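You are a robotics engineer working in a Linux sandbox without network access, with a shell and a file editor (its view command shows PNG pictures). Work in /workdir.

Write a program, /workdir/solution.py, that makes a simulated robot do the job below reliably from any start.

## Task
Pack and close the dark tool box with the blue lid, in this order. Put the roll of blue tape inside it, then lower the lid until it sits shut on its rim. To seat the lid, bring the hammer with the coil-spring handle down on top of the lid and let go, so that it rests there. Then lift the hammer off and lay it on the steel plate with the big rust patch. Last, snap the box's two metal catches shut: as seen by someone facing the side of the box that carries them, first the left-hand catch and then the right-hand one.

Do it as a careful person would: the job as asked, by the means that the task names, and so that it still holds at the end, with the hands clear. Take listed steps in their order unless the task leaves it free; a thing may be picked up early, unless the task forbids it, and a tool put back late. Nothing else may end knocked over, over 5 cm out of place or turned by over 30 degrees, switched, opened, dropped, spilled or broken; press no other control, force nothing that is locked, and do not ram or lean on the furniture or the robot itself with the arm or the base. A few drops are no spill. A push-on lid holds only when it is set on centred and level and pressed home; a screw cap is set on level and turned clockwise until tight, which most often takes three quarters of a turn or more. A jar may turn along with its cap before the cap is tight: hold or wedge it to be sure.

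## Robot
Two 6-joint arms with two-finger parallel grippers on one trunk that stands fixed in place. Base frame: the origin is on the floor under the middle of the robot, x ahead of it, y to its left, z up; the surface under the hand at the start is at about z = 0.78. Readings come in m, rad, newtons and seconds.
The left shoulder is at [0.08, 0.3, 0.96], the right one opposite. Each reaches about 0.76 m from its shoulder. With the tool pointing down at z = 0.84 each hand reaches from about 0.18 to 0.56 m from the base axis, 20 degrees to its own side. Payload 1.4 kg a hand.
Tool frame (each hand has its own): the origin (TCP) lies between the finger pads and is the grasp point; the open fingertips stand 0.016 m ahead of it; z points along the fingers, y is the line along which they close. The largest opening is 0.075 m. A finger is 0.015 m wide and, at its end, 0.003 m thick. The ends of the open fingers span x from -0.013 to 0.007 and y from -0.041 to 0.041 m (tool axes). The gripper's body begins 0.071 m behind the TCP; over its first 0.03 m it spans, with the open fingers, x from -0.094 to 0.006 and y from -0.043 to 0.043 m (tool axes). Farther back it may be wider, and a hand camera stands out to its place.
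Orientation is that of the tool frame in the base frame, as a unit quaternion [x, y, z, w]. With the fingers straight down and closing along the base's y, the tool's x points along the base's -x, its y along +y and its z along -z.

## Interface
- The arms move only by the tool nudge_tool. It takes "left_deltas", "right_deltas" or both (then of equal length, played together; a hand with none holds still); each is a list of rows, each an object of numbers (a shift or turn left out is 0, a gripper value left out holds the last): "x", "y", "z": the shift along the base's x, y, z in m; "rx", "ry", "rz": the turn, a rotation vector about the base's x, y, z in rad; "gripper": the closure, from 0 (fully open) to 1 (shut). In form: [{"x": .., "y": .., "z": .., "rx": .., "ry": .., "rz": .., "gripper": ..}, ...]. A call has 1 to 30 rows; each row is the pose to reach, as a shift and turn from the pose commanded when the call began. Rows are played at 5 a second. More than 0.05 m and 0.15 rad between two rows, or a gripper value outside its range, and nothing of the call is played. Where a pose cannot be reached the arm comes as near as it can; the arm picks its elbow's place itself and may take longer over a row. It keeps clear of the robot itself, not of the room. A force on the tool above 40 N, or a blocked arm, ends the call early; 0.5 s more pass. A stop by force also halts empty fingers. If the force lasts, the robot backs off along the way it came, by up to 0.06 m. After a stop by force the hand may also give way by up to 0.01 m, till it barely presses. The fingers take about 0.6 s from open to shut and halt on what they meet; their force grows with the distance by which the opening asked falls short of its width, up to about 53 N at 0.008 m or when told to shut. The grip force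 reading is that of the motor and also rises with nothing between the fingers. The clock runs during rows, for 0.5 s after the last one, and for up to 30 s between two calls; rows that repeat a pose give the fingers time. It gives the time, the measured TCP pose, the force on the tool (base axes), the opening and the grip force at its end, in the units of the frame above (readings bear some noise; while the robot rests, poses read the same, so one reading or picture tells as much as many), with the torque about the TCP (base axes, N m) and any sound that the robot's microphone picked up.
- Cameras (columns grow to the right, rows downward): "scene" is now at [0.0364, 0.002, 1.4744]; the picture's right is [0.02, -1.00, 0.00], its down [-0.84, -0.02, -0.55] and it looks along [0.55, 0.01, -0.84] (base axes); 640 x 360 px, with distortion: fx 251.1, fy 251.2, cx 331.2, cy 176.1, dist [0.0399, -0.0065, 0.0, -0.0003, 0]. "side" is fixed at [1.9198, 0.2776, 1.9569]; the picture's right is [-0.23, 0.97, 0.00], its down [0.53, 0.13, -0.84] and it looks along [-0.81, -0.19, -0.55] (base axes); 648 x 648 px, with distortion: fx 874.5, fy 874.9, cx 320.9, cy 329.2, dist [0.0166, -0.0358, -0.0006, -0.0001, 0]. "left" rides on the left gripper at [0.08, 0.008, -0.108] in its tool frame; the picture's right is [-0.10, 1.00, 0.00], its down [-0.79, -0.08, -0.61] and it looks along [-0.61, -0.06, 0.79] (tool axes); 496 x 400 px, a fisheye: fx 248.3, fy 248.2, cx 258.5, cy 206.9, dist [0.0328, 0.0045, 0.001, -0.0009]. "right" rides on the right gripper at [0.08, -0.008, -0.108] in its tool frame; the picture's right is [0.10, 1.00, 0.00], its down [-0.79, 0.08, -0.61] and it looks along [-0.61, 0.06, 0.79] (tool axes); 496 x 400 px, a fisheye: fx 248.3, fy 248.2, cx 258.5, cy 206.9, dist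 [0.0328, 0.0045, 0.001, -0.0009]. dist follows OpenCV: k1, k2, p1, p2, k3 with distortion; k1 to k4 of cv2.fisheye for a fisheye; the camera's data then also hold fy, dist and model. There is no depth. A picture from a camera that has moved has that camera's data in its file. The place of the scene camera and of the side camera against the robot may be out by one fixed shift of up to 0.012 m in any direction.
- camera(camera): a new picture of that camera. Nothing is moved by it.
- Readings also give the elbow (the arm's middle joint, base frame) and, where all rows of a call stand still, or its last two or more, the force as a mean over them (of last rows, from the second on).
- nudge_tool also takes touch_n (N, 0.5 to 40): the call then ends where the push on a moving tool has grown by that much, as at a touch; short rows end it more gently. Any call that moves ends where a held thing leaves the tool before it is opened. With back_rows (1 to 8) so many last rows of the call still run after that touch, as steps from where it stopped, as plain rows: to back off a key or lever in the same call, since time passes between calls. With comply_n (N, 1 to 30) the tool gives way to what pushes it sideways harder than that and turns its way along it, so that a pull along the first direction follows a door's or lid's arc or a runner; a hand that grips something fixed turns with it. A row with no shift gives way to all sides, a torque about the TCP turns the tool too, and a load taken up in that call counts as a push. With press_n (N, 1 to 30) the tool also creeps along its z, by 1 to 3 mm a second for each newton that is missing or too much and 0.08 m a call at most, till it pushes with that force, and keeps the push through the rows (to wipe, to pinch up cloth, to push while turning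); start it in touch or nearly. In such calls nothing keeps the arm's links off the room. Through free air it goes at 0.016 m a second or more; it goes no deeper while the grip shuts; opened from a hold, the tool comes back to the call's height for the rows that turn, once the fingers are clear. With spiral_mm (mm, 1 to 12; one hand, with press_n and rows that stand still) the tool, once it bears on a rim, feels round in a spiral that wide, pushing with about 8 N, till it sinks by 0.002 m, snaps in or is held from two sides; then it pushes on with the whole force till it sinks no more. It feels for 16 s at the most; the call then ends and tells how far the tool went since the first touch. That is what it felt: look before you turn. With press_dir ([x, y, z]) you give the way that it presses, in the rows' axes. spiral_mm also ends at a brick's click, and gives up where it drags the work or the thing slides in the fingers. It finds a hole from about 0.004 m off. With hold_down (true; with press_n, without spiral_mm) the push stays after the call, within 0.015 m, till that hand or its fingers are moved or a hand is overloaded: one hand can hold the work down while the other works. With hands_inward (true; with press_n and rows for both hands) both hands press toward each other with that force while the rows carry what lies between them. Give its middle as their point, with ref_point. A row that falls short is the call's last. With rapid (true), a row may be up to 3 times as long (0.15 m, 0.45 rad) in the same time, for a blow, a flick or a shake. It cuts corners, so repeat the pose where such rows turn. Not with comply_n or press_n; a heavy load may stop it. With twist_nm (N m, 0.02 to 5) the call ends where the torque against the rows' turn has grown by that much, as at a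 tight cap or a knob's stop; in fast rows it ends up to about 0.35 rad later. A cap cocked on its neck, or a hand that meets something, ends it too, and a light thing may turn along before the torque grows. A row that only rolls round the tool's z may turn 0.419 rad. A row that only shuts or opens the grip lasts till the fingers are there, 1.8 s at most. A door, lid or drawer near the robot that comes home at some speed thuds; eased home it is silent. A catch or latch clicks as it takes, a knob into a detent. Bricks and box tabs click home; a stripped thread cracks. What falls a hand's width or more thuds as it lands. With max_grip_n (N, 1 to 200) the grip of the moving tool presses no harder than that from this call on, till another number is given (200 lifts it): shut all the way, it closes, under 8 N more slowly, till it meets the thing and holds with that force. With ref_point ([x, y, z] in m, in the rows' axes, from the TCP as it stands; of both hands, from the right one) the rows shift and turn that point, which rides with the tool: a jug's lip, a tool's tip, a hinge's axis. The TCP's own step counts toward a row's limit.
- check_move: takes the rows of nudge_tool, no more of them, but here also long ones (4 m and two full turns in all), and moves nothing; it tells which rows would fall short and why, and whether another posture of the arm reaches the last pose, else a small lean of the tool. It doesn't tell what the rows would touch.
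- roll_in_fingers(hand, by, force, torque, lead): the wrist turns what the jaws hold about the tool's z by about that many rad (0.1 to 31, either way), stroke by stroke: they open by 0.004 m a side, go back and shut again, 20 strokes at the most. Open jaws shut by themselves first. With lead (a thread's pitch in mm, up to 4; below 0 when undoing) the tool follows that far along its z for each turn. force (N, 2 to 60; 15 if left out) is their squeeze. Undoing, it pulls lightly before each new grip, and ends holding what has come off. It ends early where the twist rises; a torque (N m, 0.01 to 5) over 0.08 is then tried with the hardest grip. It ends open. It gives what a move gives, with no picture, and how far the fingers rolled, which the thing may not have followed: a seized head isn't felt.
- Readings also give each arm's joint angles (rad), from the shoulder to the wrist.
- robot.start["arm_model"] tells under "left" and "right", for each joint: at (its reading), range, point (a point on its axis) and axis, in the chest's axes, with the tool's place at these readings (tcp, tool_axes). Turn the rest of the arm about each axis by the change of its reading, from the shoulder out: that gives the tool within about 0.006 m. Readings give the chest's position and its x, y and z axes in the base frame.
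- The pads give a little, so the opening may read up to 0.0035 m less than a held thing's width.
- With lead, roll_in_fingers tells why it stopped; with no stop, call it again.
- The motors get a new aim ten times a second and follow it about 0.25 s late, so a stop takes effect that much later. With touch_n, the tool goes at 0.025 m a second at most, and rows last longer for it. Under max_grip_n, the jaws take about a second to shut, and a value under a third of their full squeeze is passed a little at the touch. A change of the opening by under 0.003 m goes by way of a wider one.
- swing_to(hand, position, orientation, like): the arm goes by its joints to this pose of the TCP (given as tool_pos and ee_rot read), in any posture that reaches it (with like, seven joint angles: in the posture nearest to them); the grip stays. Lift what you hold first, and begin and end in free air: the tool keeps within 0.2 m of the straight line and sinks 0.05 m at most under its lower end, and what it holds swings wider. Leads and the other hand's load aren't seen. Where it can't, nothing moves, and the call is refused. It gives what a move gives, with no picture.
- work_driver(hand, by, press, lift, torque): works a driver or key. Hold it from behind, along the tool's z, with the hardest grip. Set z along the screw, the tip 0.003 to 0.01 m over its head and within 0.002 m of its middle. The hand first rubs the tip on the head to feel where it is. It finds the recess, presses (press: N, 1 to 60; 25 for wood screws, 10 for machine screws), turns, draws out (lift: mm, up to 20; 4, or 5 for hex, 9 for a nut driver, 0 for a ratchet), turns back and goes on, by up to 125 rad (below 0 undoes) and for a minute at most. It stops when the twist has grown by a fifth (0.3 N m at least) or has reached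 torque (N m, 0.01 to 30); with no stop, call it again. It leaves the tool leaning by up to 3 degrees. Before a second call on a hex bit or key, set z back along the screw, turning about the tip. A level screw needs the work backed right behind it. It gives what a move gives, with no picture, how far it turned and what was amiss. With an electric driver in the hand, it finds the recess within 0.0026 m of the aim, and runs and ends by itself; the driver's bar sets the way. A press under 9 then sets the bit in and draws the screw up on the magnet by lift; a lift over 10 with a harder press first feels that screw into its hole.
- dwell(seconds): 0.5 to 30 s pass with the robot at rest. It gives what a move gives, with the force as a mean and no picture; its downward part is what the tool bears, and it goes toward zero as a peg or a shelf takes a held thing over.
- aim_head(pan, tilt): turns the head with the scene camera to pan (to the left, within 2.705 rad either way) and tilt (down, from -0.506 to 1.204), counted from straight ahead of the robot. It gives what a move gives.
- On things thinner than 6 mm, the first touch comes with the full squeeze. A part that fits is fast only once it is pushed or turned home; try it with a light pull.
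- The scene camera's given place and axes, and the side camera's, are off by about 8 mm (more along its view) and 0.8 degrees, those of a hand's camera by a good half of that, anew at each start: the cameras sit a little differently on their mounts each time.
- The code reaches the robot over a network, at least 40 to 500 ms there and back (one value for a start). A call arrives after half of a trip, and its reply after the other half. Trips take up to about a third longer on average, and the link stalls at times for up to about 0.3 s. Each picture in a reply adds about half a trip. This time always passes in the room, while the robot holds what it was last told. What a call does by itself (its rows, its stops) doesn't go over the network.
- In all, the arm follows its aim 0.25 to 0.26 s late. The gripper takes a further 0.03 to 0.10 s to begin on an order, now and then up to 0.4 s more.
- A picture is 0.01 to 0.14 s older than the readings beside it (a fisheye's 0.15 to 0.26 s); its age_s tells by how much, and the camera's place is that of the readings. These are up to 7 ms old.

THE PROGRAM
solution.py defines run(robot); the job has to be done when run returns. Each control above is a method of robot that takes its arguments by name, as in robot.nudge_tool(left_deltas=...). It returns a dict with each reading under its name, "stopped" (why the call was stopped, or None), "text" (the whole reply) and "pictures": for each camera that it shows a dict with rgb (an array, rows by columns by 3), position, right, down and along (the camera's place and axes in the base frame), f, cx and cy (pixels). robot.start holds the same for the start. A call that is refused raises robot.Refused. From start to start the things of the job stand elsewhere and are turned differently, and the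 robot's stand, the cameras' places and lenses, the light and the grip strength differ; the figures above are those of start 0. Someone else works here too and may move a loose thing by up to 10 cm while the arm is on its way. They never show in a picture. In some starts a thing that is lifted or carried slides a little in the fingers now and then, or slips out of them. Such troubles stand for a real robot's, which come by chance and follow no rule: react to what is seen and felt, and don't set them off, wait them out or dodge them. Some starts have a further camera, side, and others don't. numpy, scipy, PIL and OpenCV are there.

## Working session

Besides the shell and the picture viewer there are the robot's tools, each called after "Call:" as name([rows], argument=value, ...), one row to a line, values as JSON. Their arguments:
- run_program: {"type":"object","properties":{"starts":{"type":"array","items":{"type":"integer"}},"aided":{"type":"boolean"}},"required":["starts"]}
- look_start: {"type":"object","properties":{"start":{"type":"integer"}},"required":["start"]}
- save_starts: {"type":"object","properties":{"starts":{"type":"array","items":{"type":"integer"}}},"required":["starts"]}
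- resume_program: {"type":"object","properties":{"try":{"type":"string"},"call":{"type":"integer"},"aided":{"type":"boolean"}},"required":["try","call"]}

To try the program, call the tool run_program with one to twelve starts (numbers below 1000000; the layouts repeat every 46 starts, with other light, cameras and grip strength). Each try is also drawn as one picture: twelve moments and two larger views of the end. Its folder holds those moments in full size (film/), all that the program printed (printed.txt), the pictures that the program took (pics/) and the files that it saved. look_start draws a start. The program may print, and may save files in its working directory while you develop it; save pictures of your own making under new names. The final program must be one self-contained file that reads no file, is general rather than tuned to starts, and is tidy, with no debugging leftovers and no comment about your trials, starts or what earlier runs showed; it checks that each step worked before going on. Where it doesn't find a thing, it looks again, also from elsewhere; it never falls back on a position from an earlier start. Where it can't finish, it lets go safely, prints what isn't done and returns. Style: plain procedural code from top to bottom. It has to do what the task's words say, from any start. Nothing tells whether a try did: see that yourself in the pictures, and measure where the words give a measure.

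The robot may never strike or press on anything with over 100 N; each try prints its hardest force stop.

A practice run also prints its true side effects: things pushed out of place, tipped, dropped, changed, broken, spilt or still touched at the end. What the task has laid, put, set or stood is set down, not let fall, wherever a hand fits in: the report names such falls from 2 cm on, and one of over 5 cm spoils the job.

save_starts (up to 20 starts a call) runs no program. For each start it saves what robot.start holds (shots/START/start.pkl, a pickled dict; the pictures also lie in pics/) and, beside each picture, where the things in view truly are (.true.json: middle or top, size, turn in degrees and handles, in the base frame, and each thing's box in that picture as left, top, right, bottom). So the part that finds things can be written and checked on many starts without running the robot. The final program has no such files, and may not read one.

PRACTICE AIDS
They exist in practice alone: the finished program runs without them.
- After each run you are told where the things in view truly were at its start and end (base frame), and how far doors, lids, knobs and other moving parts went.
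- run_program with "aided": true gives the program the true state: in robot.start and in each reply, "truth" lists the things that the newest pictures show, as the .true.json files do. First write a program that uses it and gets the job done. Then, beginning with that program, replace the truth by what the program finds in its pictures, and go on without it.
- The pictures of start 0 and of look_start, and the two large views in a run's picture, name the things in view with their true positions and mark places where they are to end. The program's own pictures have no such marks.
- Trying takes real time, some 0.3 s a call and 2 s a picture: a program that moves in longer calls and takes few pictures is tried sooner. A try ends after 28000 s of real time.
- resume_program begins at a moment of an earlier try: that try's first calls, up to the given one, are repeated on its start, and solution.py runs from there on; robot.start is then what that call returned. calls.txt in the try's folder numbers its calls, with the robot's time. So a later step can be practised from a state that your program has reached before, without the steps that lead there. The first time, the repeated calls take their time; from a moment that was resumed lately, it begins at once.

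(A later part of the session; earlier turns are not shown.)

```bash
cd /workdir/dev; cat src/35_things.py src/50_motion.py
```

```text
def from_above(pic, pose, radius, pitch):
    """The cues and the free mask in a level plane round a pose. Columns run along its x, rows along its y."""
    ticks = np.arange(-radius, radius, pitch)
    points = to_base(pose, stack(ticks[None], ticks[:, None], 0))
    pixels = project(pic, points)
    return sample(pic["cues"], pixels), sample(pic["free"], pixels), points


def scan(pic, middle, radius, yaws, maps_of, judge, pitch=0.003):
    """Try each place within a radius of a point, and each yaw, for a flat thing. Gives the best pose and its rating.

    maps_of turns cues seen from above into maps. judge rates all places at once from the means of these maps over
    rectangles of the thing's own frame; a mean is NaN where too little of its rectangle is seen.
    """
    span = radius + 0.15
    cues, free, points = from_above(pic, np.r_[middle, 0], span, pitch)
    layers = np.dstack([maps_of(cues, free, pitch) * free[..., None], free]).astype(np.float32)
    size, rim = len(free), round(0.15 / pitch)
    offsets = (np.arange(rim, size - rim) - span / pitch) * pitch
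    inside = np.hypot(offsets[None], offsets[:, None]) <= radius
    best = (np.r_[middle, 0], -1.0)
    for yaw in yaws:
        spin = cv2.getRotationMatrix2D((span / pitch, span / pitch), np.degrees(yaw), 1)
        sums = cv2.integral(cv2.warpAffine(layers, spin, (size, size)), sdepth=cv2.CV_32F).transpose(2, 0, 1)

        def mean(index, *rectangle):
            left, right, low, high = (np.round(np.array(rectangle) / pitch + 0.5).astype(int) + rim)
            count = len(offsets)

            def total(table):
                band = table[high:high + count] - table[low:low + count]
                return band[:, right:right + count] - band[:, left:left + count]

            seen = total(sums[-1])
            return total(sums[index]) / np.where(seen > 0.4 * (right - left) * (high - low), seen, np.nan)

        rating = np.where(inside, np.nan_to_num(judge(mean), nan=-1), -1)
        row, column = np.unravel_index(rating.argmax(), rating.shape)
        if rating[row, column] > best[1]:
            best = (np.r_[to_base(np.r_[middle, yaw], stack(offsets[column], offsets[row], 0)), yaw], rating[row, column])
    return best


def against_surroundings(cues, free, pitch):
    """The cues less their median over some 7 cm."""
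    filled = np.where(free[..., None] > 0.5, cues, np.median(cues[free > 0.5], 0) if free.max() > 0.5 else 0)
    coded = np.clip((filled - [2, -2, -2, 0]) * 60, 0, 255).astype(np.uint8)
    return (coded.astype(np.float32) - cv2.medianBlur(coded, 2 * round(0.035 / pitch) + 1)) / 60


def vote(value, scale):
    """From -1 to 1, and 0 where nothing is seen."""
    return np.nan_to_num(np.clip(value / scale, -1, 1))


# ---------------------------------------------------------------- the box in a picture

def body_solid():
    return slab(BOX_HALF, [(0.0, 0.003), (0.005, 0.0), (BOX_HEIGHT, 0.0)], 0.012)


def lid_solid(angle):
    rings = [(0.0, 0.0), (LID_HEIGHT - LID_BEVEL, 0.0), (LID_HEIGHT, LID_BEVEL)]
    return on_lid(angle, slab(BOX_HALF, rings, 0.012) + [0, -HINGE[1], 0])


def bar_solid(angle):
    return on_lid(angle, BAR + slab(BAR_HALF, [(-0.0045, 0.004), (0.0, 0.0), (0.0045, 0.004)], 0.002))


def box_edges(eye, step, lid):
    """The box's edges: its dark body against brighter things, its blue lid against less blue ones, the grey bar."""
    body, top = body_solid(), lid_solid(lid)
    bar = outline(eye, bar_solid(lid), contrast(blue=1, reverse=0), step / 2)
    parts = [visible(eye, outline(eye, body, contrast(bright=1, reverse=0.5), step), [top]),
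             visible(eye, outline(eye, top, contrast(blue=-1), step), [body]),
             visible(eye, outline(eye, top, contrast(bright=0.7, reverse=1), 2 * step), [body]),
             visible(eye, bar[np.abs(bar[:, 0]) < BAR_HALF[0] - 0.008], [body, top])]
    if lid < 0.1:
        rim = top[:12]
        seam = strew(eye, rim, np.roll(rim, 1, 0), top.mean(0), contrast(blue=-1), step)
        parts.append(visible(eye, seam, [top, body - [0, 0, 0.002]]))
    return np.vstack(parts)


def fit_box(pic, pose, lid, shift=0.018):
    return fit_edges(pic, pose, partial(box_edges, lid=lid), shift, 0.04)


def bench_colour(pic):
    cues, free, _ = from_above(pic, np.array([0.55, 0, BENCH, 0]), 0.4, 0.01)
    seen = cues[free > 0.5] if free.max() > 0.5 else cues[0]
    return np.median(seen[seen[:, 0] >= np.percentile(seen[:, 0], 60)], 0)


def spot_box(pic, lid):
    """The pose of the box, with its lid at an angle, whose outlines hold the most of dark and of blue."""
    small = cv2.resize(np.dstack([pic["cues"] - bench_colour(pic), pic["free"]]), None, None, 0.25, 0.25, cv2.INTER_AREA)
    bright, blue, _, _, free = small.transpose(2, 0, 1)
    like_lid = np.tanh((blue - 0.17) / 0.07) * free
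    like_body = np.minimum(np.tanh((-bright - 0.5) / 0.15), np.tanh((0.2 - np.abs(blue - 0.06)) / 0.07)) * free
    worth = np.stack([0 * free, 0.6 * like_body, like_lid]).reshape(3, -1)
    cells, solids = np.arange(free.size), (body_solid()[12:], lid_solid(lid))

    def cost(rows):
        poses, costs = stack(rows[:, 0], rows[:, 1], BENCH, rows[:, 2])[:, None], []
        for shapes in zip(*((project(pic, to_base(poses, solid)) * 4 - 6).astype(np.int32) for solid in solids)):
            labels = np.zeros(free.shape, np.uint8)
            for label, shape in enumerate(shapes, 1):
                cv2.fillConvexPoly(labels, cv2.convexHull(shape), label, shift=4)
            costs.append(-worth[labels.ravel(), cells].sum())
        return np.array(costs)

    x, y, yaw = minimise(cost, [0.3, -0.5, -0.7], [0.85, 0.3, 0.7], 40, 30)[0]
    return np.array([x, y, BENCH, yaw])


def without_box(w, pic):
    """The picture with the box blanked out."""
    free = pic["free"].copy()
    for solid in (body_solid(), lid_solid(w["lid"])):
        cover(pic, free, to_base(w["box"], solid), np.full(len(solid), 0.004))
    return dict(pic, free=free)


# ---------------------------------------------------------------- tape, hammer and plate in a picture

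def tape_edges(eye, step):
    """The blue roll against the bench, and its blue top against its cardboard core."""
    roll, core = np.vstack([ring(TAPE_OUTER, 0), ring(TAPE_OUTER, TAPE_HEIGHT)]), ring(TAPE_CORE, TAPE_HEIGHT)
    return np.vstack([outline(eye, roll, contrast(blue=-1, reverse=0), step),
                      strew(eye, core, np.roll(core, 1, 0), core.mean(0), contrast(blue=1, reverse=0), step)])


def spot_tape(pic, middle, radius):
    """The roll: a blue ring round a middle that isn't blue, with little blue around."""
    def maps_of(cues, free, pitch):
        return cues[..., 1:2]

    def judge(mean):
        hole, votes = mean(0, -0.02, 0.02, -0.02, 0.02), []
        for x, y, _ in ring(1, 0, 12):
            def spot(at):
                return mean(0, at * x - 0.004, at * x + 0.004, at * y - 0.004, at * y + 0.004)
            blue = spot(0.049)
            votes.append(vote(np.minimum(blue - spot(0.029), blue - hole), 0.5) + vote(blue - spot(0.078), 0.5))
        return np.mean(votes, 0) / 2

    pose, rating = scan(pic, middle + TAPE_HEIGHT * Z, radius, [0.0], maps_of, judge)
    return pose - [0, 0, TAPE_HEIGHT, 0], rating


def hammer_solids():
    """Shaft, coil and head."""
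    def rod(stations, radii):
        return np.vstack([ring(radius, at, 10)[:, [2, 0, 1]] for at, radius in zip(stations, radii)])

    def lying(points):
        return points + (SHAFT_HEIGHT + (BALANCE_AT - points[:, :1]) * HAMMER_SLOPE) * Z

    head = rod(np.array([-1, -0.55, 0.55, 1]) * HEAD_HALF, np.array([0.25, 1, 1, 0.25]) * HEAD_RADIUS)[:, [1, 0, 2]]
    coil = rod(np.linspace(COIL_FROM, COIL_TO, 5), np.array([0.55, 0.9, 1, 0.9, 0.55]) * COIL_RADIUS)
    return lying(rod([COIL_TO, HEAD_AT], [SHAFT_RADIUS] * 2)), lying(coil), lying(head + HEAD_AT * X)


def hammer_edges(eye, step, on_box):
    """The hammer is less blue than the lid, but darker and bluer than the bench; its coil and head look rough."""
    shaft, coil, head = hammer_solids()
    steel = {"blue": 3} if on_box else {"bright": 0.7, "blue": -1.5}
    sides = outline(eye, shaft, contrast(**steel), step / 2)
    faint = {cue: rise / 3 for cue, rise in steel.items()}
    return np.vstack([visible(eye, sides[np.abs(sides[:, 3]) < 0.5], [coil, head]),
                      outline(eye, coil, contrast(**faint, rough=-4), step),
                      visible(eye, outline(eye, head, contrast(**faint, rough=-3), step), [shaft])])


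def spot_hammer(pic, middle, radius):
    """The hammer: a thin dark shaft, a thicker coil in line with it at one end, and a head across the other."""
    def maps_of(cues, free, pitch):
        apart = against_surroundings(cues, free, pitch)
        on_blue = cues[..., 1] - apart[..., 1] > 0.1
        odd = np.minimum(np.abs(apart[..., 0]) + 2 * np.abs(apart[..., 1]), 0.7)
        return np.dstack([-apart[..., 0] - 2.5 * apart[..., 1] * on_blue, odd, 3 * cues[..., 3]])

    def judge(mean):
        def stripe(index, start, end, half, gap):
            sides = np.fmax(mean(index, start, end, gap, gap + 0.008), mean(index, start, end, -gap - 0.008, -gap))
            return mean(index, start, end, -half, half) - sides

        shaft = sum(vote(stripe(0, at, at + 0.036, 0.004, 0.01), 0.4) for at in (0.002, 0.04, 0.078)) / 3
        coil = sum(vote(np.maximum(*(stripe(index, at, at + 0.04, 0.012, 0.02) for index in (1, 2))), 0.25)
                   for at in (-0.135, -0.095, -0.055)) / 3
        head = sum(vote(mean(1, 0.126, 0.14, at, at + 0.036)
                        - np.fmax(mean(1, 0.1, 0.112, at, at + 0.036), mean(1, 0.146, 0.149, at, at + 0.036)), 0.25)
                   for at in (-0.05, 0.014)) / 2
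        return (shaft + coil + head + np.minimum(np.minimum(shaft, coil), head)) / 4

    pose, rating = scan(pic, middle + SHAFT_HEIGHT * Z, radius, np.radians(np.arange(0, 360, 4)), maps_of, judge)
    return pose - [0, 0, SHAFT_HEIGHT, 0], rating


def plate_edges(eye, step):
    return outline(eye, slab(PLATE_HALF, [(0, 0), (PLATE_HEIGHT, 0)], 0.002), contrast(bright=1.5, reverse=0), step)


def spot_plate(pic, middle, radius):
    """The plate: a broad red-brown patch within a grey border."""
    def maps_of(cues, free, pitch):
        return np.dstack([cues[..., 2] - 0.5 * cues[..., 1], cues[..., 0]])

    def judge(mean):
        long, wide = PLATE_HALF
        borders = [(long - 0.012, long - 0.002, -wide, wide), (0.002 - long, 0.012 - long, -wide, wide),
                   (-long, long, wide - 0.01, wide - 0.002), (-long, long, 0.002 - wide, 0.01 - wide)]
        beyond = [(long + 0.003, long + 0.015, -wide, wide), (-long - 0.015, -long - 0.003, -wide, wide),
                  (-long, long, wide + 0.003, wide + 0.015), (-long, long, -wide - 0.015, -wide - 0.003)]
        rust = [mean(0, x, x + 0.045, y, y + 0.03) for x in (-0.045, 0) for y in (-0.03, 0)]
        patch = np.mean([vote(part - mean(0, *border), 0.5) for part in rust for border in borders], 0)
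        rim = np.mean([vote(mean(1, *outer) - mean(1, *inner), 0.5) for inner, outer in zip(borders, beyond)], 0)
        return 0.7 * patch + 0.3 * rim

    pose, rating = scan(pic, middle + PLATE_HEIGHT * Z, radius, np.radians(np.arange(0, 180, 7.5)), maps_of, judge, 0.004)
    return pose - [0, 0, PLATE_HEIGHT, 0], rating


def clutter_near(pic, pose, hammer):
    """A function that tells, for points near a pose, how much the bench there looks like some thing (from 0 to 1).

    The hammer doesn't count, and nor does what lies right at the pose.
    """
    pitch, radius = 0.003, 0.5
    cues, free, places = from_above(pic, pose + [0, 0, 0.012, 0], radius, pitch)
    odd = np.clip(np.abs(against_surroundings(cues, free, pitch)[..., 0]) / 0.3 - 1, 0, 1) * (free > 0.9)
    odd *= distance_to(hammer_blocks(hammer), places) > 0.02
    odd = cv2.dilate(cv2.GaussianBlur(odd.astype(np.float32), (0, 0), 3), np.ones((11, 11)))

    def clutter(points):
        own = to_own(pose, points)[..., :2]
        return sample(odd, (own + radius) / pitch) * np.any(np.abs(own) > PLATE_HALF + 0.04, -1)

    return clutter

# ---------------------------------------------------------------- keeping clear

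def block(pose, middle, half, rot=np.eye(3)):
    """An obstacle given in a thing's own frame, as (centre, axes, half size) in the base frame."""
    return to_base(pose, np.asarray(middle, float)), turn(2, pose[3]) @ rot, np.asarray(half, float)


def box_blocks(w, lid):
    """The box with its lid at an angle, hollow while it is open, and its catches."""
    pose, (long, wide), high = w["box"], BOX_HALF + 0.002, BOX_HEIGHT / 2
    if lid > 1.0:
        blocks = [block(pose, [side * (long - 0.002), 0, high], [0.002, wide, high]) for side in (-1, 1)]
        blocks += [block(pose, [0, side * (wide - 0.002), high], [long, 0.002, high]) for side in (-1, 1)]
    else:
        blocks = [block(pose, [0, 0, high], [long, wide, high])]
    blocks.append(block(pose, on_lid(lid, [0, 0.106, LID_HEIGHT / 2]), [long, wide, LID_HEIGHT / 2], turn(0, lid)))
    blocks.append(block(pose, on_lid(lid, BAR - [0, 0, 0.005]), [0.082, 0.01, 0.011], turn(0, lid)))
    for side in w["open catches"]:
        blocks.append(block(pose, CATCH_PIVOTS[side] + [0, 0.02, -0.002], [CATCH_WIDTH / 2, 0.026, 0.006]))
    return blocks


def hammer_blocks(pose):
    return [block(pose, [0, 0, COIL_RADIUS], [0.142, COIL_RADIUS, COIL_RADIUS]),
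            block(pose, [HEAD_AT, 0, HEAD_RADIUS], [HEAD_RADIUS, HEAD_HALF, HEAD_RADIUS])]


def obstacles(w, without=()):
    """All that the arms must keep clear of, but for the bench top."""
    blocks = [block(np.zeros(4), STAND, STAND_HALF), block(np.zeros(4), [-0.04, 0, 1.2], [0.03, 0.03, 0.35])]
    if w["box"] is None:
        blocks.append(block(np.zeros(4), [0.7, 0, BENCH], [0.4, 0.4, 0.33]))
    elif "box" not in without:
        blocks += box_blocks(w, w["lid"])
    if w["tape"] is not None and "tape" not in without:
        blocks.append(block(w["tape"], [0, 0, TAPE_HEIGHT / 2], [0.05, 0.05, TAPE_HEIGHT / 2]))
    if w["hammer"] is not None and "hammer" not in without:
        blocks += hammer_blocks(w["hammer"])
    return blocks


def distance_to(blocks, points):
    """Signed distance from points to the nearest block."""
    flat = np.ascontiguousarray(points.reshape(-1, 3).T, np.float32)
    nearest = np.full(flat.shape[1], 9, np.float32)
    for centre, axes, half in blocks:
        out = np.abs(axes.T.astype(np.float32) @ flat - (centre @ axes).astype(np.float32)[:, None])
        out -= half.astype(np.float32)[:, None]
        beyond = excess(out)
        nearest = np.minimum(nearest, np.sqrt((beyond * beyond).sum(0)) + np.minimum(out.max(0), 0))
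    return nearest.reshape(points.shape[:-1])


def room(hand, q, balls, blocks):
    """The free distance round each ball of an arm."""
    centres, radii = arm_balls(hand, q, balls)
    return np.minimum(distance_to(blocks, centres), centres[..., 2] - CLUTTER_TOP) - radii


def joint_strain(q, slack=0.06):
    return np.sum(excess(JOINT_LOW + slack - q) + excess(q - JOINT_HIGH + slack), -1)


def awkwardness(hand, tcp, rot, balls, blocks):
    """About 0 where the arm takes a pose with reach and room to spare, and over 1 where that is in doubt.

    The nearer a part is to the fingertips, the better its place is known and the less room it needs. Height above the
    bench is welcome too, for what else may lie there.
    """
    q, spare = joint_angles(hand, tcp, rot)
    centres, radii = arm_balls(hand, q, balls)
    height = centres[..., 2] - BENCH - radii
    free = np.minimum(distance_to(blocks, centres) - radii, height)
    back = np.r_[length(balls[:, :3]), np.full(12, 0.17)]
    lacking = np.max(np.clip(0.2 * back - 0.012, -0.01, 0.022) * np.where(back < 0.16, 0.8, 1) - free, -1)
    body = back > 0.06
    return (100 * excess(lacking) + 12 * joint_strain(q) + 100 * excess(0.012 - spare)
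            + 0.3 * np.exp(-excess(free[..., body].min(-1)) / 0.02) + 0.3 * np.exp(-excess(height[..., body].min(-1)) / 0.03)
            + 0.3 * np.exp(-excess(spare) / 0.02))


def plan_path(hand, start, goal, balls, blocks):
    """A smooth way in joint angles that stays clear of the obstacles and above the clutter on the bench."""
    t = (1 - np.cos(np.linspace(0, np.pi, 28)))[:, None] / 2
    ends = room(hand, np.array([start, goal]), balls, blocks)

    def curve(bends, t):
        first, second = bends[:, None, :6], bends[:, None, 6:]
        return start + t * (goal - start) + 6.75 * t * (1 - t) * ((1 - t) * first + t * second)

    def lack(q):
        tcp = arm_frames(hand, q)["tcp"]
        wanted = np.minimum(ends[0] - 0.003 + 0.2 * length(tcp - tcp[:, :1])[..., None],
                            ends[1] - 0.003 + 0.2 * length(tcp - tcp[:, -1:])[..., None])
        short = np.minimum(wanted, 0.03) - room(hand, q, balls, blocks)
        allowed = np.maximum(joint_strain(start, 0.03), joint_strain(goal, 0.03))
        straight = excess(min(start[2], goal[2], 0.5) - q[..., 2])
        return excess(short.max(-1)) + 0.1 * (excess(joint_strain(q, 0.03) - allowed) + straight)

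    def cost(bends):
        q = curve(bends, t)
        short = lack(q)
        return length(np.diff(q, axis=1) * [2, 2, 1.5, 1, 1, 0.7]).sum(-1) + 200 * short.max(-1) + 15 * short.sum(-1)

    bends = np.zeros(12)
    for width in (0.45, 1.0):
        if lack(curve(bends[None], t)).max() > (0.002 if width < 1 else 0.008):
            bends = minimise(cost, np.full(12, -width), np.full(12, width), 50, 50, 300, guess=bends)[0]
    if lack(curve(bends[None], t)).max() > 0.02:
        raise Unfinished("no clear way for the %s hand" % hand)
    return curve(bends[None], np.linspace(0, 1, 120)[:, None])[0]


# ---------------------------------------------------------------- moving

def nudge(w, hand, rows, **options):
    w["reading"] = w["robot"].nudge_tool(**{hand + "_deltas": rows}, **options)
    w["heard"] += w["reading"].get("heard") or ""
    if w["reading"]["stopped"]:
        raise Unfinished("the %s hand was stopped: %s" % (hand, w["reading"]["stopped"]))


def follow(w, hand, tcps, rots, speed):
    """Play a path of tool poses that begins where the hand is, easing in and out."""
    turns = Rotation.from_matrix(rots[1:] @ np.swapaxes(rots[:-1], 1, 2))
    pace = np.maximum(length(np.diff(tcps, axis=0)) / (speed / 5), turns.magnitude() / min(speed * 0.6 + 0.02, 0.125))
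    ticks = np.r_[0, np.cumsum(pace + 1e-9)]
    steps = np.ones(int(ticks[-1]) + 3)
    steps[[0, -1]] = 0.4
    where = np.interp(np.cumsum(steps) / steps.sum() * ticks[-1], ticks, np.arange(len(ticks)))
    index = np.minimum(where.astype(int), len(tcps) - 2)
    part = (where - index)[:, None]
    points = tcps[index] + part * (tcps[index + 1] - tcps[index])
    poses = Rotation.from_rotvec(part * turns[index].as_rotvec()) * Rotation.from_matrix(rots[index])
    origin, facing = tcps[0], Rotation.from_matrix(rots[0])
    for chunk in np.array_split(np.arange(len(points)), (len(points) + 29) // 30):
        deltas = np.c_[points[chunk] - origin, (poses[chunk] * facing.inv()).as_rotvec()]
        nudge(w, hand, [dict(zip(("x", "y", "z", "rx", "ry", "rz"), row)) for row in deltas.tolist()])
        origin, facing = points[chunk[-1]], poses[chunk[-1]]


def slide(w, hand, tcp, rot, speed=0.1, tolerance=1.0):
    """Move the tool in a straight line. Its soft joints fall short, so it is sent on till it is within a tolerance."""
    for _ in range(3):
        here, facing = tool_pose(w, hand)
        follow(w, hand, np.array([here, tcp]), np.array([facing, rot]), speed)
        if length(tool_pose(w, hand)[0] - tcp) < tolerance:
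            break


def press(w, hand, force, seconds):
    """Creep down for a time, with no more than a force. Gives the tool's height then."""
    nudge(w, hand, [{}] * round(5 * seconds), press_n=force, press_dir=[0, 0, -1])
    return tool_pose(w, hand)[0][2]


def touch_down(w, hand, force, expected):
    """Sink until the tool bears on something. Gives how far above the expected height that is."""
    height = press(w, hand, force, 1.6)
    while height > expected - 0.03:
        before, height = height, press(w, hand, force, 1.0)
        if before - height < 0.002:
            break
    return height - expected


def grip(w, hand, opening, force=200):
    """Move the fingers to an opening and give the one that they reach."""
    nudge(w, hand, [{"gripper": float(np.clip(1 - opening / FULL_OPENING, 0, 1))}], max_grip_n=force)
    return opening_now(w, hand)


def travel(w, hand, goal):
    """Take an arm, and what it holds, to joint angles by a clear way."""
    balls = np.vstack([tool_balls(opening_now(w, hand)), *load_balls(w, hand)])
    goal = np.clip(goal, JOINT_LOW + 0.02, JOINT_HIGH - 0.02)
    blocks = obstacles(w, [w["held"][1]] if w["held"] else [])
    f = arm_frames(hand, plan_path(hand, joints_now(w, hand), goal, balls, blocks))
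    follow(w, hand, f["tcp"], f["rot"], 0.22)


def parked(w, hand):
    return np.abs(joints_now(w, hand) - PARKED[hand]).max() < 0.25


def park(w, *hands):
    """Draw arms back to their own sides, high above the bench and out of the head camera's way."""
    for hand in hands:
        if not parked(w, hand):
            travel(w, hand, PARKED[hand])


def go(w, hand, tcp, rot):
    """Take one hand to a pose, with the other out of its way."""
    park(w, *(other for other in HANDS if other != hand))
    travel(w, hand, joint_angles(hand, tcp, rot)[0])
```

```bash
cd /workdir/dev; cat src/60_plans.py src/70_finding.py
```

```text
# ---------------------------------------------------------------- choosing grips and places

def astride(heading, pitch, tilt):
    """The tool with its fingers on either side of a level bar: pitched towards the bar's heading, tilted about it."""
    return turn(2, heading) @ turn(0, tilt) @ turn(1, -pitch) @ DOWN


def hold_of(name, choice):
    """The tool's place and axes in a loose thing's own frame, with the fingertips down on what the thing lies on.

    The choice for the tape holds side, pitch and heading; for the hammer it holds side, pitch, tilt and place.
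    """
    side = np.where(choice[..., 0] < 0, -1, 1)
    if name == "tape":
        rot = astride(choice[..., 2], choice[..., 1], 0.0)
        return side[..., None] * (TAPE_OUTER + TAPE_INNER) / 2 * rot[..., 1] + 0.017 * Z, rot
    rot = astride(np.where(side < 0, np.pi, 0), choice[..., 1], choice[..., 2])
    return stack(choice[..., 3], 0, SHAFT_HEIGHT) - (0.005 + 0.006 * np.abs(choice[..., 2:3])) * rot[..., 2], rot


def tool_at(pose, hold):
    return to_base(pose, hold[0]), turn(2, pose[..., 3]) @ hold[1]


def backed_off(hand, tcp, rot):
    """The tool's pose once it is drawn out along its fingers, and somewhat upward."""
    return raised(hand, tcp - 0.04 * rot[:, 2], rot, 0.05)


def level_with(tcp, rot, by):
    """A point behind the tool at the same height."""
    return tcp - by * unit(rot[..., 2] * [1, 1, 0])


def over_box(w, pose, margin=0.0):
    return np.all(np.abs(to_own(w["box"], pose[..., :3])[..., :2]) < BOX_HALF + margin, -1)


def headroom(w, pose):
    """How far a thing at a pose is lifted before it is carried: off the lid, out of the box, or off the bench."""
    return np.where(pose[..., 2] > BENCH + BOX_HEIGHT, 0.065, np.where(over_box(w, pose), BOX_HEIGHT + 0.03, 0.085))


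def poised(w, hand, pose, hold):
    """The tool's pose at full headroom over a hold on a thing."""
    return raised(hand, *tool_at(pose, hold), headroom(w, pose))


def raised(hand, tcp, rot, rise):
    """A pose of the tool above another. Higher up it leans away from the shoulder, which eases the reach."""
    rise = np.asarray(rise)[..., None]
    axis = unit(np.cross(tcp - ARM_ROOT[hand], Z))
    lean = 2.2 * excess(rise - 0.025) * axis
    return tcp + rise * Z, Rotation.from_rotvec(lean.reshape(-1, 3)).as_matrix().reshape(lean.shape + (3,)) @ rot


def visit_cost(w, hand, pose, hold, blocks, opening):
    """How awkward it is to come down to a hold on a thing at a pose."""
    tcp, rot = tool_at(pose, hold)
    rises = np.array([[0.0], [0.025], [0.06], [1.0]]).clip(0, headroom(w, pose))
    return awkwardness(hand, *raised(hand, tcp, rot, rises), tool_balls(opening), blocks).max(0)


def hammer_hold_cost(choice):
    """Near the point of balance, with the camera well clear of the coil or the head, and little tilt."""
    point, rot = hold_of("hammer", choice)
    gap = distance_to(hammer_blocks(np.zeros(4)), point + apply(rot, CAMERA)) - 0.022
    return (100 * excess(0.012 - gap) + 30 * excess(0.028 - gap) + 0.3 * ((choice[:, 3] - BALANCE_AT) / 0.025) ** 2
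            + 1.5 * choice[:, 2] ** 2 + 0.2 * choice[:, 1] ** 2)


def plan_tape(w):
    """The hand, its grip on the wall of the roll, and the roll's place in the box."""
    blocks = obstacles(w, ["tape"])
    walls = [(centre, axes, half + 0.005) for centre, axes, half in box_blocks(w, w["lid"])]

    def place(rows):
        return stack(rows[..., 3], rows[..., 4], BOX_FLOOR, rows[..., 5] - rows[..., 2])

    def cost(rows):
        hold = hold_of("tape", rows)
        return (visit_cost(w, hand, w["tape"], hold, blocks, OPENING["tape"]) + 0.2 * rows[:, 1] ** 2 + 5 * np.abs(rows[:, 4])
                + visit_cost(w, hand, within(w["box"], place(rows)), hold, walls, 0.036))

    plans = []
    for hand, side in itertools.product(HANDS, (-1, 1)):
        row, value = minimise(cost, [side, -0.45, -3.6, -0.12, -0.025, -2.4], [side, 0.8, 3.6, 0.1, 0.025, 2.4], 60, 60, 1800)
        plans.append((value, hand, hold_of("tape", row), place(row), hold_of("tape", row)))
    return min(plans, key=lambda plan: plan[0])


def balanced_on(x, y, z, yaw):
    """The hammer's pose with its point of balance over a point."""
    return stack(x - BALANCE_AT * np.cos(yaw), y - BALANCE_AT * np.sin(yaw), z, yaw)


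def unsteadiness(pose):
    """0 where the hammer, at a pose in the box's frame, has head and coil well on the lid and keeps off the bar."""
    def beyond(points, margin):
        own = to_base(pose[:, None], np.array(points, float))[..., :2]
        return excess(np.abs(own) - (BOX_HALF - margin)).sum((1, 2))

    bar = block(np.zeros(4), [0, 0, 0], [0.083, BAR_HALF[1], 1])
    gap = distance_to([bar], to_base(pose[:, None], hammer_line())).min(1)
    bearing, ends = [[HEAD_AT, 0, 0], [-0.04, 0, 0]], [[COIL_FROM, 0, 0], [HEAD_AT, -0.04, 0], [HEAD_AT, 0.04, 0]]
    return 100 * beyond(bearing, 0.02) + 15 * beyond(bearing, 0.04) + 3 * beyond(ends, 0.01) + 100 * excess(0.032 - gap)


def plan_carry(w, hand, support, low, high, level, place_cost, then=None):
    """A hand's grip on the hammer, and the hammer's place (within bounds, at a level) in the frame of a support.

    The hammer may be set down rolled a little. If another hand is to take it on from there, that must be easy too.
    """
    blocks = obstacles(w, ["hammer"])

    def place(rows):
        return balanced_on(rows[..., 0], rows[..., 1], level, rows[..., 2])

    def rolled(rows):
        return hold_of("hammer", rows[..., 4:8] + stack(0, 0, rows[..., 3], 0))

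    def cost(rows):
        goal = within(support, place(rows))
        total = (visit_cost(w, hand, w["hammer"], hold_of("hammer", rows[:, 4:8]), blocks, OPENING["hammer"])
                 + visit_cost(w, hand, goal, rolled(rows), blocks, 0.025)
                 + hammer_hold_cost(rows[:, 4:8]) + 2 * np.abs(rows[:, 3]) + place_cost(place(rows)))
        if then is not None:
            total += visit_cost(w, then, goal, hold_of("hammer", rows[:, 8:]), blocks, OPENING["hammer"])
            total += hammer_hold_cost(rows[:, 8:])
        return total

    holds = 1 if then is None else 2
    plans = [minimise(cost, [*low, yaw - 0.9, -0.25] + holds * HOLD_LOW, [*high, yaw + 0.9, 0.25] + holds * HOLD_HIGH,
                      50, 45 * holds, 1200) for yaw in np.radians([0, 90, 180, 270])]
    row, value = min(plans, key=lambda plan: plan[1])
    return value, hand, hold_of("hammer", row[4:8]), place(row), rolled(row)


def crowding(w, pose, clutter):
    """How near the hammer, at a pose, comes to the box and to other things on the bench."""
    parts = to_base(pose[:, None], hammer_line())
    return 50 * excess(0.045 - distance_to(obstacles(w, ["hammer"]), parts).min(1)) + 1.5 * clutter(parts).max(1)


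def plan_seating(w):
    """The hammer's way onto the lid, to a place where the right hand can take it."""
    nearest = min(length(w["hammer"][:3] - ARM_ROOT[hand]) for hand in HANDS)
    plans = [plan_carry(w, hand, w["box"], [-0.18, -0.08], [0.0, 0.08], BOX_HEIGHT + LID_HEIGHT, unsteadiness,
                        "right" if hand == "left" else None)
             for hand in HANDS if length(w["hammer"][:3] - ARM_ROOT[hand]) < max(0.6, nearest + 0.01)]
    return min(plans, key=lambda plan: plan[0])


def plan_relay(w, clutter):
    """The hammer's way to a place beside the box where the right hand can take it, within the bench as it is known."""
    sides = ConvexHull(np.vstack([w["bench"], to_base(w["hammer"], hammer_line()), to_base(w["box"], body_solid())])[:, :2])

    def place_cost(place):
        goal = within(w["box"], place)
        bearing = to_base(goal[:, None], stack([HEAD_AT, -0.08], 0, 0))[..., :2]
        outside = (bearing @ sides.equations[:, :2].T + sides.equations[:, 2]).max((1, 2))
        return crowding(w, goal, clutter) + 100 * excess(outside + 0.01)

    return plan_carry(w, "left", w["box"], [-0.45, -0.1], [-0.1, 0.35], 0.0, place_cost, "right")


def plan_laying(w, clutter):
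    """The hammer's way onto the middle of the plate, by choice along its length."""
    def place_cost(place):
        return crowding(w, within(w["plate"], place), clutter) + 0.4 * np.sin(place[:, 3]) ** 4

    return plan_carry(w, "right", w["plate"], [0, 0], [0, 0], PLATE_HEIGHT, place_cost)


def lid_grip(box, angle, choice):
    """The tool's pose on the lid's bar. A choice holds the place along it, pitch, and tilt when open, ajar and shut."""
    shares = [np.interp(angle, [0, 0.7, LID_AJAR, LID_OPEN], knots) for knots in ([0, 0, 0, 1], [0, 0, 1, 0], [1, 0, 0, 0])]
    tcp = to_base(box, on_lid(angle, BAR + stack(choice[..., 0], 0, 0)))
    return tcp, astride(box[3], choice[..., 1], angle + choice[..., 2:] @ shares)


def plan_lid(w):
    """The right hand's grip on the bar, for the whole way down."""
    balls, others = tool_balls(0.045)[16:], obstacles(w, ["box"])
    stations = [(w["lid"], STANDOFF), (w["lid"], 0), (LID_AJAR, 0), (1.05, 0), (0.7, 0), (0.35, 0), (0, 0)]

    def cost(choices):
        costs = []
        for angle, back in stations:
            tcp, rot = lid_grip(w["box"], angle, choices)
            costs.append(awkwardness("right", tcp - back * rot[..., 2], rot, balls, box_blocks(w, angle) + others))
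        return np.max(costs, 0) + np.mean(costs, 0) + choices[:, 2:] ** 2 @ [0.8, 5, 2]

    return minimise(cost, [-0.045, 0, -0.8, -0.4, -0.1], [0.03, 0.85, 0.1, 0.2, 0.8], 40, 35, 300)


def catch_push(box, side, stage, choice):
    """The tool's pose with a fingertip at a stage of the stroke that flips a catch up.

    A choice holds the fingertip's y in the tool, its place along the catch, and heading, dip and roll with their changes.
    """
    heading, dip, roll = (choice[..., 2:5] + stage / (len(CATCH_STROKE) - 1) * choice[..., 5:8]).T
    rot = turn(2, box[3] + heading) @ turn(1, dip - np.pi / 2) @ DOWN @ turn(2, roll)
    tip = CATCH_PIVOTS[side] + stack(choice[..., 1], *CATCH_STROKE[stage])
    return to_base(box, tip) - apply(rot, stack(-0.002, choice[..., 0], 0.011)), rot


def plan_catch(w, side):
    """How the left hand flips a catch up: with shut fingers, or with one open finger where it must keep off the wall."""
    before = obstacles(w)
    after = obstacles({**w, "open catches": [other for other in w["open catches"] if other != side]})
    stations = [(0, STANDOFF, before), (0, 0, before), (2, 0, after), (4, 0, after)]

    def cost(choices):
        costs = []
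        for stage, back, blocks in stations:
            tcp, rot = catch_push(w["box"], side, stage, choices)
            costs.append(awkwardness("left", level_with(tcp, rot, back), rot, tool_balls(2 * abs(finger)), blocks))
        steep = np.arctan2(np.tan(choices[:, 3]), -np.sin(choices[:, 2]))
        return (np.max(costs, 0) + 2 * excess(steep - 0.45) + 0.3 * (1 + np.sin(choices[:, 2]))
                + 20 * np.abs(choices[:, 1]) + 0.5 * np.sum(choices[:, 5:] ** 2, -1) + 10 * abs(finger))

    plans = []
    for finger in (0.0, 0.036, -0.036):
        if not plans or plans[0][1] > 0.9:
            low, high = [finger, -0.012, -1.7, -0.1, -2.0, -0.3, -0.3, -0.8], [finger, 0.0, 0.0, 0.7, 2.0, 0.3, 0.3, 0.8]
            plans.append(minimise(cost, low, high, 50, 60, 1200))
    return min(plans, key=lambda plan: plan[1])


# ---------------------------------------------------------------- finding things

def views(w):
    """Pictures of the bench for as long as more are wanted: from the head, turned several ways, then from the hands."""
    pan, tilt = w["robot"].start["head pan, tilt"]
    for aside in (0.0, 0.45, -0.45):
        if abs(w["reading"]["head pan, tilt"][0] - pan - aside) > 0.1:
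            w["reading"] = w["robot"].aim_head(pan=pan + aside, tilt=tilt)
        yield look(w, "scene")
    for hand, side in zip(HANDS, (1, -1)):
        for x, y in ((0.36, 0.2), (0.36, 0.45), (0.5, 0.3)):
            go(w, hand, np.array([x, side * y, BENCH + 0.36]), astride(0.0, 0.75, 0.0))
            yield look(w, hand)


def find_box(w):
    """Find the box and the angle of its lid."""
    for pic in views(w):
        fits = []
        for lid in sorted((0.0, 1.2, 1.4, 1.6, LID_OPEN), key=lambda angle: abs(angle - w["lid"])):
            if not fits or fits[0][1] < 0.8:
                fits.append((*fit_box(pic, spot_box(pic, lid), lid)[:2], lid))
        pose, score, lid = max(fits, key=lambda fit: fit[1])
        if score > 0.6:
            w["box"], w["lid"] = np.r_[pose[:2], BENCH, pose[3]], lid
            return
    raise Unfinished("the tool box can't be found")


def find(w, name):
    """Find a loose thing, on the bench or in or on the box. Gives the picture that shows it."""
    spot = {"tape": spot_tape, "hammer": spot_hammer, "plate": spot_plate}[name]
    for pic in views(w):
        spots = [spot(without_box(w, pic), np.array([0.52, 0, BENCH]), 0.7)]
        if name != "plate":
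            level = BOX_FLOOR if w["lid"] > 0 else BOX_HEIGHT + LID_HEIGHT
            spots.append(spot(pic, w["box"][:3] + level * Z, 0.2))
        if w[name] is not None:
            pose, rating = spot(pic, w[name][:3], 0.03)
            spots.append((pose, rating + 0.2))
        pose, rating = max(spots, key=lambda found: found[1])
        if rating > 0.8:
            w[name] = pose
            return pic
    raise Unfinished("the %s can't be found" % name)


def sight(w, hand, name, shift=0.018):
    """Look with a hand's camera at a thing whose place is known to within a shift. Gives the pose to aim that hand at."""
    pic, believed = look(w, hand), w[name]
    on_box = over_box(w, believed, 0.02)
    if not on_box:
        pic = without_box(w, pic)
    edges_of, twist, enough = {"box": (partial(box_edges, lid=w["lid"]), 0.04, 0.45),
                               "tape": (tape_edges, 1e-4, 0.5),
                               "hammer": (partial(hammer_edges, on_box=on_box), 0.06, 0.55),
                               "plate": (plate_edges, 0.1, 0.6)}[name]
    guess = believed
    for _ in range(3):
        pose, score, _ = fit_edges(pic, guess, edges_of, shift, twist)
        last, guess = guess, np.r_[pose[:2], believed[2], pose[3]]
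        if length(guess[:2] - last[:2]) < 1.3 * shift:
            break
    if score == 0 and w["held"] is not None:
        return believed                           # hidden by what the hand holds; it is looked at again afterwards
    if score < enough or length(guess[:2] - believed[:2]) > 0.055:
        raise Unfinished("the %s isn't where it was" % name)
    w[name] = guess
    return pose


def get_bearings(w):
    """Find the box, clear the arms away, and learn from a closer look how far the head's camera is off."""
    find_box(w)
    park(w, *HANDS)
    find_box(w)
    from_head = w["box"]
    go(w, "left", to_base(from_head, np.array([-0.2, 0.13, 0.2])), astride(from_head[3] - 0.4, 0.5, 0.0))
    sight(w, "left", "box")
    w["drift"] = w["drift"] + (w["box"] - from_head)[:3]
    park(w, "left")
```

```bash
cd /workdir/dev; cat src/80_steps.py; cat devwrap.py; cat ed.py
```

```text
# ---------------------------------------------------------------- taking and putting

def check_held(w):
    hand, name, _ = w["held"]
    if not 0.5 < opening_now(w, hand) / THICKNESS[name] < 1.7:
        raise Unfinished("the %s isn't well between the fingers" % name)


def take(w, hand, name, hold):
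    """Come down on a loose thing, looking on the way, grip it with the fingertips on its support, and lift it."""
    grip(w, hand, OPENING[name])
    go(w, hand, *poised(w, hand, w[name], hold))
    pose = sight(w, hand, name)
    try:
        slide(w, hand, *raised(hand, *tool_at(pose, hold), 0.045), tolerance=0.012)
        pose = sight(w, hand, name, 0.007)
        tcp, rot = tool_at(pose, hold)
        slide(w, hand, tcp + 0.022 * Z, rot, tolerance=0.003)
        if abs(touch_down(w, hand, 3, tcp[2])) > 0.018:
            raise Unfinished("the fingers didn't get down beside the %s" % name)
        grip(w, hand, THICKNESS[name] + 0.012)
        press(w, hand, 3, 0.8)
        if not 0.5 < grip(w, hand, 0.0) / THICKNESS[name] < 1.7:
            raise Unfinished("the fingers missed the %s" % name)
        w["held"] = (hand, name, hold)
    finally:
        if w["held"] is None:
            grip(w, hand, OPENING[name])
        slide(w, hand, *poised(w, hand, pose, hold), tolerance=0.015)
    check_held(w)


def set_down(w, pose, hold, leeway=0.025):
    """Lower what is held from above a pose until it bears there, let go, and rise again."""
    hand, name, _ = w["held"]
    tcp, rot = tool_at(pose, hold)
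    try:
        slide(w, hand, *raised(hand, tcp, rot, 0.055), tolerance=0.012)
        slide(w, hand, tcp + 0.025 * Z, rot, tolerance=0.008)
        if abs(touch_down(w, hand, 7, tcp[2])) > leeway:
            raise Unfinished("the %s didn't come to rest where it should" % name)
        grip(w, hand, THICKNESS[name] + 0.018)
        w["held"], w[name] = None, pose
    finally:
        slide(w, hand, *raised(hand, tcp, rot, 0.045))
        slide(w, hand, *poised(w, hand, pose, hold), tolerance=0.015)


def move(w, name, support, plan):
    """Take a loose thing to its place in the frame of the box or the plate. Gives the place where it is then seen."""
    _, hand, hold, place, final_hold = plan
    take(w, hand, name, hold)
    go(w, hand, *poised(w, hand, within(w[support], place), final_hold))
    check_held(w)
    set_down(w, within(sight(w, hand, support), place), final_hold)
    sight(w, hand, support)
    pose = sight(w, hand, name)
    park(w, hand)
    return np.r_[to_own(w[support], pose[:3]), pose[3] - w[support][3]]


def recover(w):
    """After a mishap: set what is still held back where it came from, and draw the arms away."""
    if w["held"] is not None:
        hand, name, hold = w["held"]
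        if grip(w, hand, 0.0) < 0.003:
            w["held"] = None
        else:
            go(w, hand, *poised(w, hand, w[name], hold))
            set_down(w, w[name], hold, np.inf)
    park(w, *HANDS)


# ---------------------------------------------------------------- the job

def pack_tape(w):
    find_box(w)
    find(w, "tape")
    if not over_box(w, w["tape"]):
        w["bench"] = to_base(w["tape"], ring(TAPE_OUTER, 0))
        place = move(w, "tape", "box", plan_tape(w))
        if np.any(np.abs(place[:2]) > BOX_HALF - TAPE_OUTER + 0.025):
            raise Unfinished("the tape isn't in the box")


def swing_lid(w, box, choice, start, end, speed):
    tcps, rots = zip(*(lid_grip(box, angle, choice) for angle in np.linspace(start, end, 16)))
    follow(w, "right", np.array(tcps), np.array(rots), speed)


def shut_lid(w):
    """Ease the lid over its dead point with the fingers astride its bar, then grip the bar and lower it to the rim."""
    find_box(w)
    if w["lid"] == 0:
        return
    choice = plan_lid(w)[0]
    grip(w, "right", 0.055)
    tcp, rot = lid_grip(w["box"], w["lid"], choice)
    go(w, "right", tcp - STANDOFF * rot[:, 2], rot)
    box = sight(w, "right", "box")
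    tcp, rot = lid_grip(box, w["lid"], choice)
    try:
        slide(w, "right", tcp - 0.03 * rot[:, 2], rot)
        slide(w, "right", tcp, rot, 0.05)
        ajar = min(LID_AJAR, w["lid"] - 0.05)
        swing_lid(w, box, choice, w["lid"], ajar, 0.04)
        w["lid"] = ajar
        if not 0.015 < grip(w, "right", 0.0, 25) < 0.03:
            raise Unfinished("the lid's bar isn't between the fingers")
        for start, end, speed in ((ajar, 0.4, 0.06), (0.4, 0.2, 0.025), (0.2, -0.03, 0.008)):
            swing_lid(w, box, choice, start, end, speed)
        press(w, "right", 5, 1.2)
        w["lid"] = 0.0
    finally:
        grip(w, "right", 0.045)
        tcp, rot = tool_pose(w, "right")
        slide(w, "right", *backed_off("right", tcp, rot), tolerance=0.02)
    park(w, "right")
    find_box(w)
    if w["lid"] > 0:
        raise Unfinished("the lid isn't shut")


def seat_lid(w):
    """Rest the hammer on the lid. Where one grip won't serve from the bench to the lid, lay it down on the way."""
    find_box(w)
    clutter = clutter_near(without_box(w, find(w, "hammer")), w["box"], w["hammer"])
    plan = plan_seating(w)
    if plan[0] > 1.1:
        relay = plan_relay(w, clutter)
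        if relay[0] < plan[0] - 0.5:
            move(w, "hammer", "box", relay)
            find_box(w)
            find(w, "hammer")
            plan = plan_seating(w)
    place = move(w, "hammer", "box", plan)
    if np.any(np.abs(to_base(place, BALANCE_AT * X)[:2]) > BOX_HALF):
        raise Unfinished("the hammer doesn't rest on the lid")


def lay_hammer(w):
    find_box(w)
    find(w, "hammer")
    if length(w["hammer"][:3] - ARM_ROOT["right"]) > 0.6 and not over_box(w, w["hammer"]):
        seat_lid(w)                               # it has come to lie beyond the right hand's reach
        find(w, "hammer")
    clutter = clutter_near(without_box(w, find(w, "plate")), w["plate"], w["hammer"])
    place = move(w, "hammer", "plate", plan_laying(w, clutter))
    if np.any(np.abs(to_base(place, BALANCE_AT * X)[:2]) > PLATE_HALF - 0.025):
        raise Unfinished("the hammer doesn't lie well on the plate")


def snap_catch(w, side):
    """Put a fingertip under a catch and push it up and in until it clicks."""
    choice = plan_catch(w, side)[0]
    grip(w, "left", 2 * abs(choice[0]), 20)
    tcp, rot = catch_push(w["box"], side, 0, choice)
    go(w, "left", level_with(tcp, rot, STANDOFF), rot)
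    box = sight(w, "left", "box")
    tcp, rot = catch_push(box, side, 0, choice)
    w["heard"] = ""
    try:
        slide(w, "left", level_with(tcp, rot, 0.045), rot, tolerance=0.005)
        for stage in range(len(CATCH_STROKE)):
            tcp, rot = catch_push(box, side, stage, choice)
            slide(w, "left", tcp, rot, 0.05, 1.0 if stage else 0.006)
            if "click" in w["heard"] or length(tool_pose(w, "left")[0] - tcp) > 0.025:
                break
    finally:
        slide(w, "left", level_with(tcp, rot, 0.05) + 0.025 * turn(2, box[3])[:, 1], rot, tolerance=0.015)
    if "click" not in w["heard"]:
        raise Unfinished("the %s catch hasn't taken" % side)
    w["open catches"].remove(side)


def attempt(w, aim, step):
    """Do a step and tell whether it went well."""
    try:
        step(w)
        return True
    except (Unfinished, w["robot"].Refused) as trouble:
        print("Trouble, trying to %s: %s" % (aim, trouble))
        return False


def run(robot):
    w = {"robot": robot, "reading": robot.start, "heard": "", "drift": np.zeros(3), "held": None,
         "bench": np.zeros((0, 3)), "box": None, "lid": LID_OPEN, "open catches": ["left", "right"],
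         "tape": None, "hammer": None, "plate": None}
    steps = [("find the tool box", get_bearings), ("put the tape in the box", pack_tape), ("shut the lid", shut_lid),
             ("rest the hammer on the lid", seat_lid), ("lay the hammer on the plate", lay_hammer),
             ("snap the left catch", partial(snap_catch, side="left")),
             ("snap the right catch", partial(snap_catch, side="right")), ("draw the hands clear", recover)]
    for index, (aim, step) in enumerate(steps):
        for _ in range(5):
            if attempt(w, aim, step):
                print("Done:", aim)
                break
            any(attempt(w, "let go and draw back", recover) for _ in range(3))
        else:
            print("Not done:", "; ".join(aim for aim, _ in steps[index:]))
            return


# ---------------------------------------------------------------- DEV
import pickle as _pk, time as _tm, traceback as _tb, copy as _cp
_CHEAT=False
_print=print;_lines=[]
def print(*a):
    t=' '.join(str(x) for x in a);_lines.append(t)
    if t.startswith(('Trouble','Not done','Traceback')): _print(t[:170] if t[0]!='T' or t[2]=='o' else t)
class _Rec:
    def __init__(s,robot): s.r=robot;s.start=robot.start;s.Refused=robot.Refused;s.log=[];s.notes=[];s.T={};s.add('start',{},robot.start);s.t=0
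    def add(s,n,k,r):
        for t in r.get('truth',[]): s.T[t['name']]=t
        r=dict(r);s.t=r.get('time',getattr(s,'t',0))
        if r.get('pictures'):
            r['pictures']={c:dict(p,rgb=None,png=cv2.imencode('.png',p['rgb'])[1]) for c,p in r['pictures'].items()}
        r.pop('arm_model',None)
        s.log.append((n,k,r))
    def __getattr__(s,n):
        def f(**k):
            r=getattr(s.r,n)(**k);s.add(n,k,r)
            extra={x:r[x] for x in r if x not in s.start and x not in ('taken','truth') and 'joints allow' not in x and 'mean force' not in x}
            if r.get('stopped') or extra: print('   #%d'%(len(s.log)-1),(r.get('stopped') or '')[:90],*[str(v)[:110] for v in extra.values()])
            return r
        return f
    def save(s): open('dev.txt','w').write('\n'.join(_lines)+'\n');_pk.dump(s.log,open('log.pkl','wb'));_pk.dump(s.notes,open('notes.pkl','wb'))
_NAMES={'tape':'masking tape','hammer':'chipping hammer','plate':'rusty base plate','box':'tool box'}
def _true(w,name):
    T=w['robot'].T;t=T.get(_NAMES[name])
    if t is None: return None
    if name=='box': return np.array([*t['centre'][:2],BENCH,wrap(np.radians(t['yaw']+180))])
    return np.array([*t['centre'][:2],BENCH+(BOX_HEIGHT+LID_HEIGHT if t['centre'][2]>0.94 else 0),0 if name=='tape' else np.radians(t['yaw'])])
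def _err(w,name,pose):
    t=_true(w,name)
    if t is None or pose is None: return None
    e=pose-t;per=np.pi if name=='plate' else 2*np.pi;e[3]=0 if name=='tape' else (e[3]+per/2)%per-per/2
    return np.round(e*[1000,1000,1000,57.3]).astype(int)
def _at(w): return '#%d t%.0f'%(len(w['robot'].log)-1,w['robot'].t)
_scores=[]
def _spy(name):
    f=globals()[name]
    def g(*a,**k):
        r=f(*a,**k);_scores.append(round(float(r[1]),2));return r
    globals()[name]=g
for _n in ('fit_edges','spot_tape','spot_hammer','spot_plate'): _spy(_n)
def _state(w): return _cp.deepcopy({k:v for k,v in w.items() if k not in('robot','reading')})
_look=look
def look(w,name):
    p=_look(w,name);w['robot'].notes.append((len(w['robot'].log)-1,_doing[0],_state(w)));return p
_doing=['']
def _seeing(fn,name_of):
    f=globals()[fn]
    def g(w,*a):
        name=name_of(a);_scores.clear();bad=None;r=None;_doing[0]=(fn,name,*a[:1])
        try: r=f(w,*a)
        except Unfinished as e: bad=e
        pose=r if fn=='sight' else w[name];e=None if bad else _err(w,name,pose);_doing[0]=''
        print('  ',_at(w),fn,*a,_scores,'FAILED' if bad else ('err %s'%e if e is not None else 'at %s'%pose),'lid %.2f'%w['lid'] if name=='box' else '')
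        if _CHEAT and (bad or (e is not None and np.abs(e[:2]).max()>(35 if fn=="sight" else 45))) and _true(w,name) is not None:
            print('     (truth used)');w[name]=_true(w,name);return w[name] if fn=='sight' else look(w,'scene')
        if bad: raise bad
        return r
    globals()[fn]=g
_seeing('sight',lambda a:a[1]);_seeing('find',lambda a:a[0]);_seeing('find_box',lambda a:'box')
def _plan(fn):
    f=globals()[fn]
    def g(w,*a):
        t=_tm.process_time();r=f(w,*a)
        print('  ',fn,'%.0fs'%(_tm.process_time()-t),*(['%.2f'%r[0],r[1],'hold',r[2][0],r[2][1][:,2],'place',r[3]] if len(r)>2 else ['%.2f'%r[1],r[0]]));return r
    globals()[fn]=g
for _n in ('plan_relay','plan_tape','plan_seating','plan_laying','plan_lid','plan_catch'): _plan(_n)
_press=press
_td=touch_down
def touch_down(w,hand,force,expected):
    a=tool_pose(w,hand)[0];n=len(w['robot'].log);r=_td(w,hand,force,expected);b=tool_pose(w,hand)[0]
    print('  ',_at(w),'touch',force,'calls',len(w['robot'].log)-n,'moved',np.round((b-a)*1000),'z %.4f'%b[2],'above %.0f'%(r*1000));return r
_grip=grip
def grip(w,hand,opening,*a):
    r=_grip(w,hand,opening,*a)
    if opening==0: print('  ',_at(w),'shut',hand,r)
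    return r
_run=run
def run(robot):
    np.set_printoptions(precision=3,suppress=True,linewidth=160)
    rec=_Rec(robot)
    try: _run(rec)
    except Exception: print(_tb.format_exc())
    finally: rec.save()
H='/workdir/dev/src/10_head.py';A='/workdir/dev/src/20_arm.py';P='/workdir/dev/src/30_pictures.py';T='/workdir/dev/src/35_things.py';M='/workdir/dev/src/50_motion.py';L='/workdir/dev/src/60_plans.py';F='/workdir/dev/src/70_finding.py';S='/workdir/dev/src/80_steps.py'
ALL=[H,A,P,T,M,L,F,S]
def sub(a,b,n=1):
    hits=[p for p in ALL if a in open(p).read()]
    if not hits or (n==1 and (len(hits)>1 or open(hits[0]).read().count(a)>1)): print('!! NOT APPLIED (%d files):'%len(hits),a[:90]);return
    for p in hits:
        s=open(p).read();open(p,'w').write(s.replace(a,b))
def between(a,b,new):
    "replace from the start of a up to the start of b (None: end of file)"
    hits=[p for p in ALL if a in open(p).read()]
    if len(hits)!=1: print('!! NOT APPLIED',a);return
    s=open(hits[0]).read();i=s.index(a);j=len(s) if b is None else s.index(b,i+1);open(hits[0],'w').write(s[:i]+new+s[j:])
def func(name,new):
    "replace a whole top-level function"
    import re
    hits=[p for p in ALL if '\ndef %s('%name in open(p).read()]
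    if len(hits)!=1: print('!! NOT APPLIED',name);return
    s=open(hits[0]).read();i=s.index('\ndef %s('%name)+1;m=re.search(r'\n\n\n(?=[^\s])',s[i:]);j=len(s) if m is None else i+m.start()
    if new.strip(): s=s[:i]+new.strip('\n')+(s[j:] if m else '\n')
    else: s=s[:i]+s[j+3:] if m else s[:i].rstrip('\n')+'\n'
    open(hits[0],'w').write(s)
```

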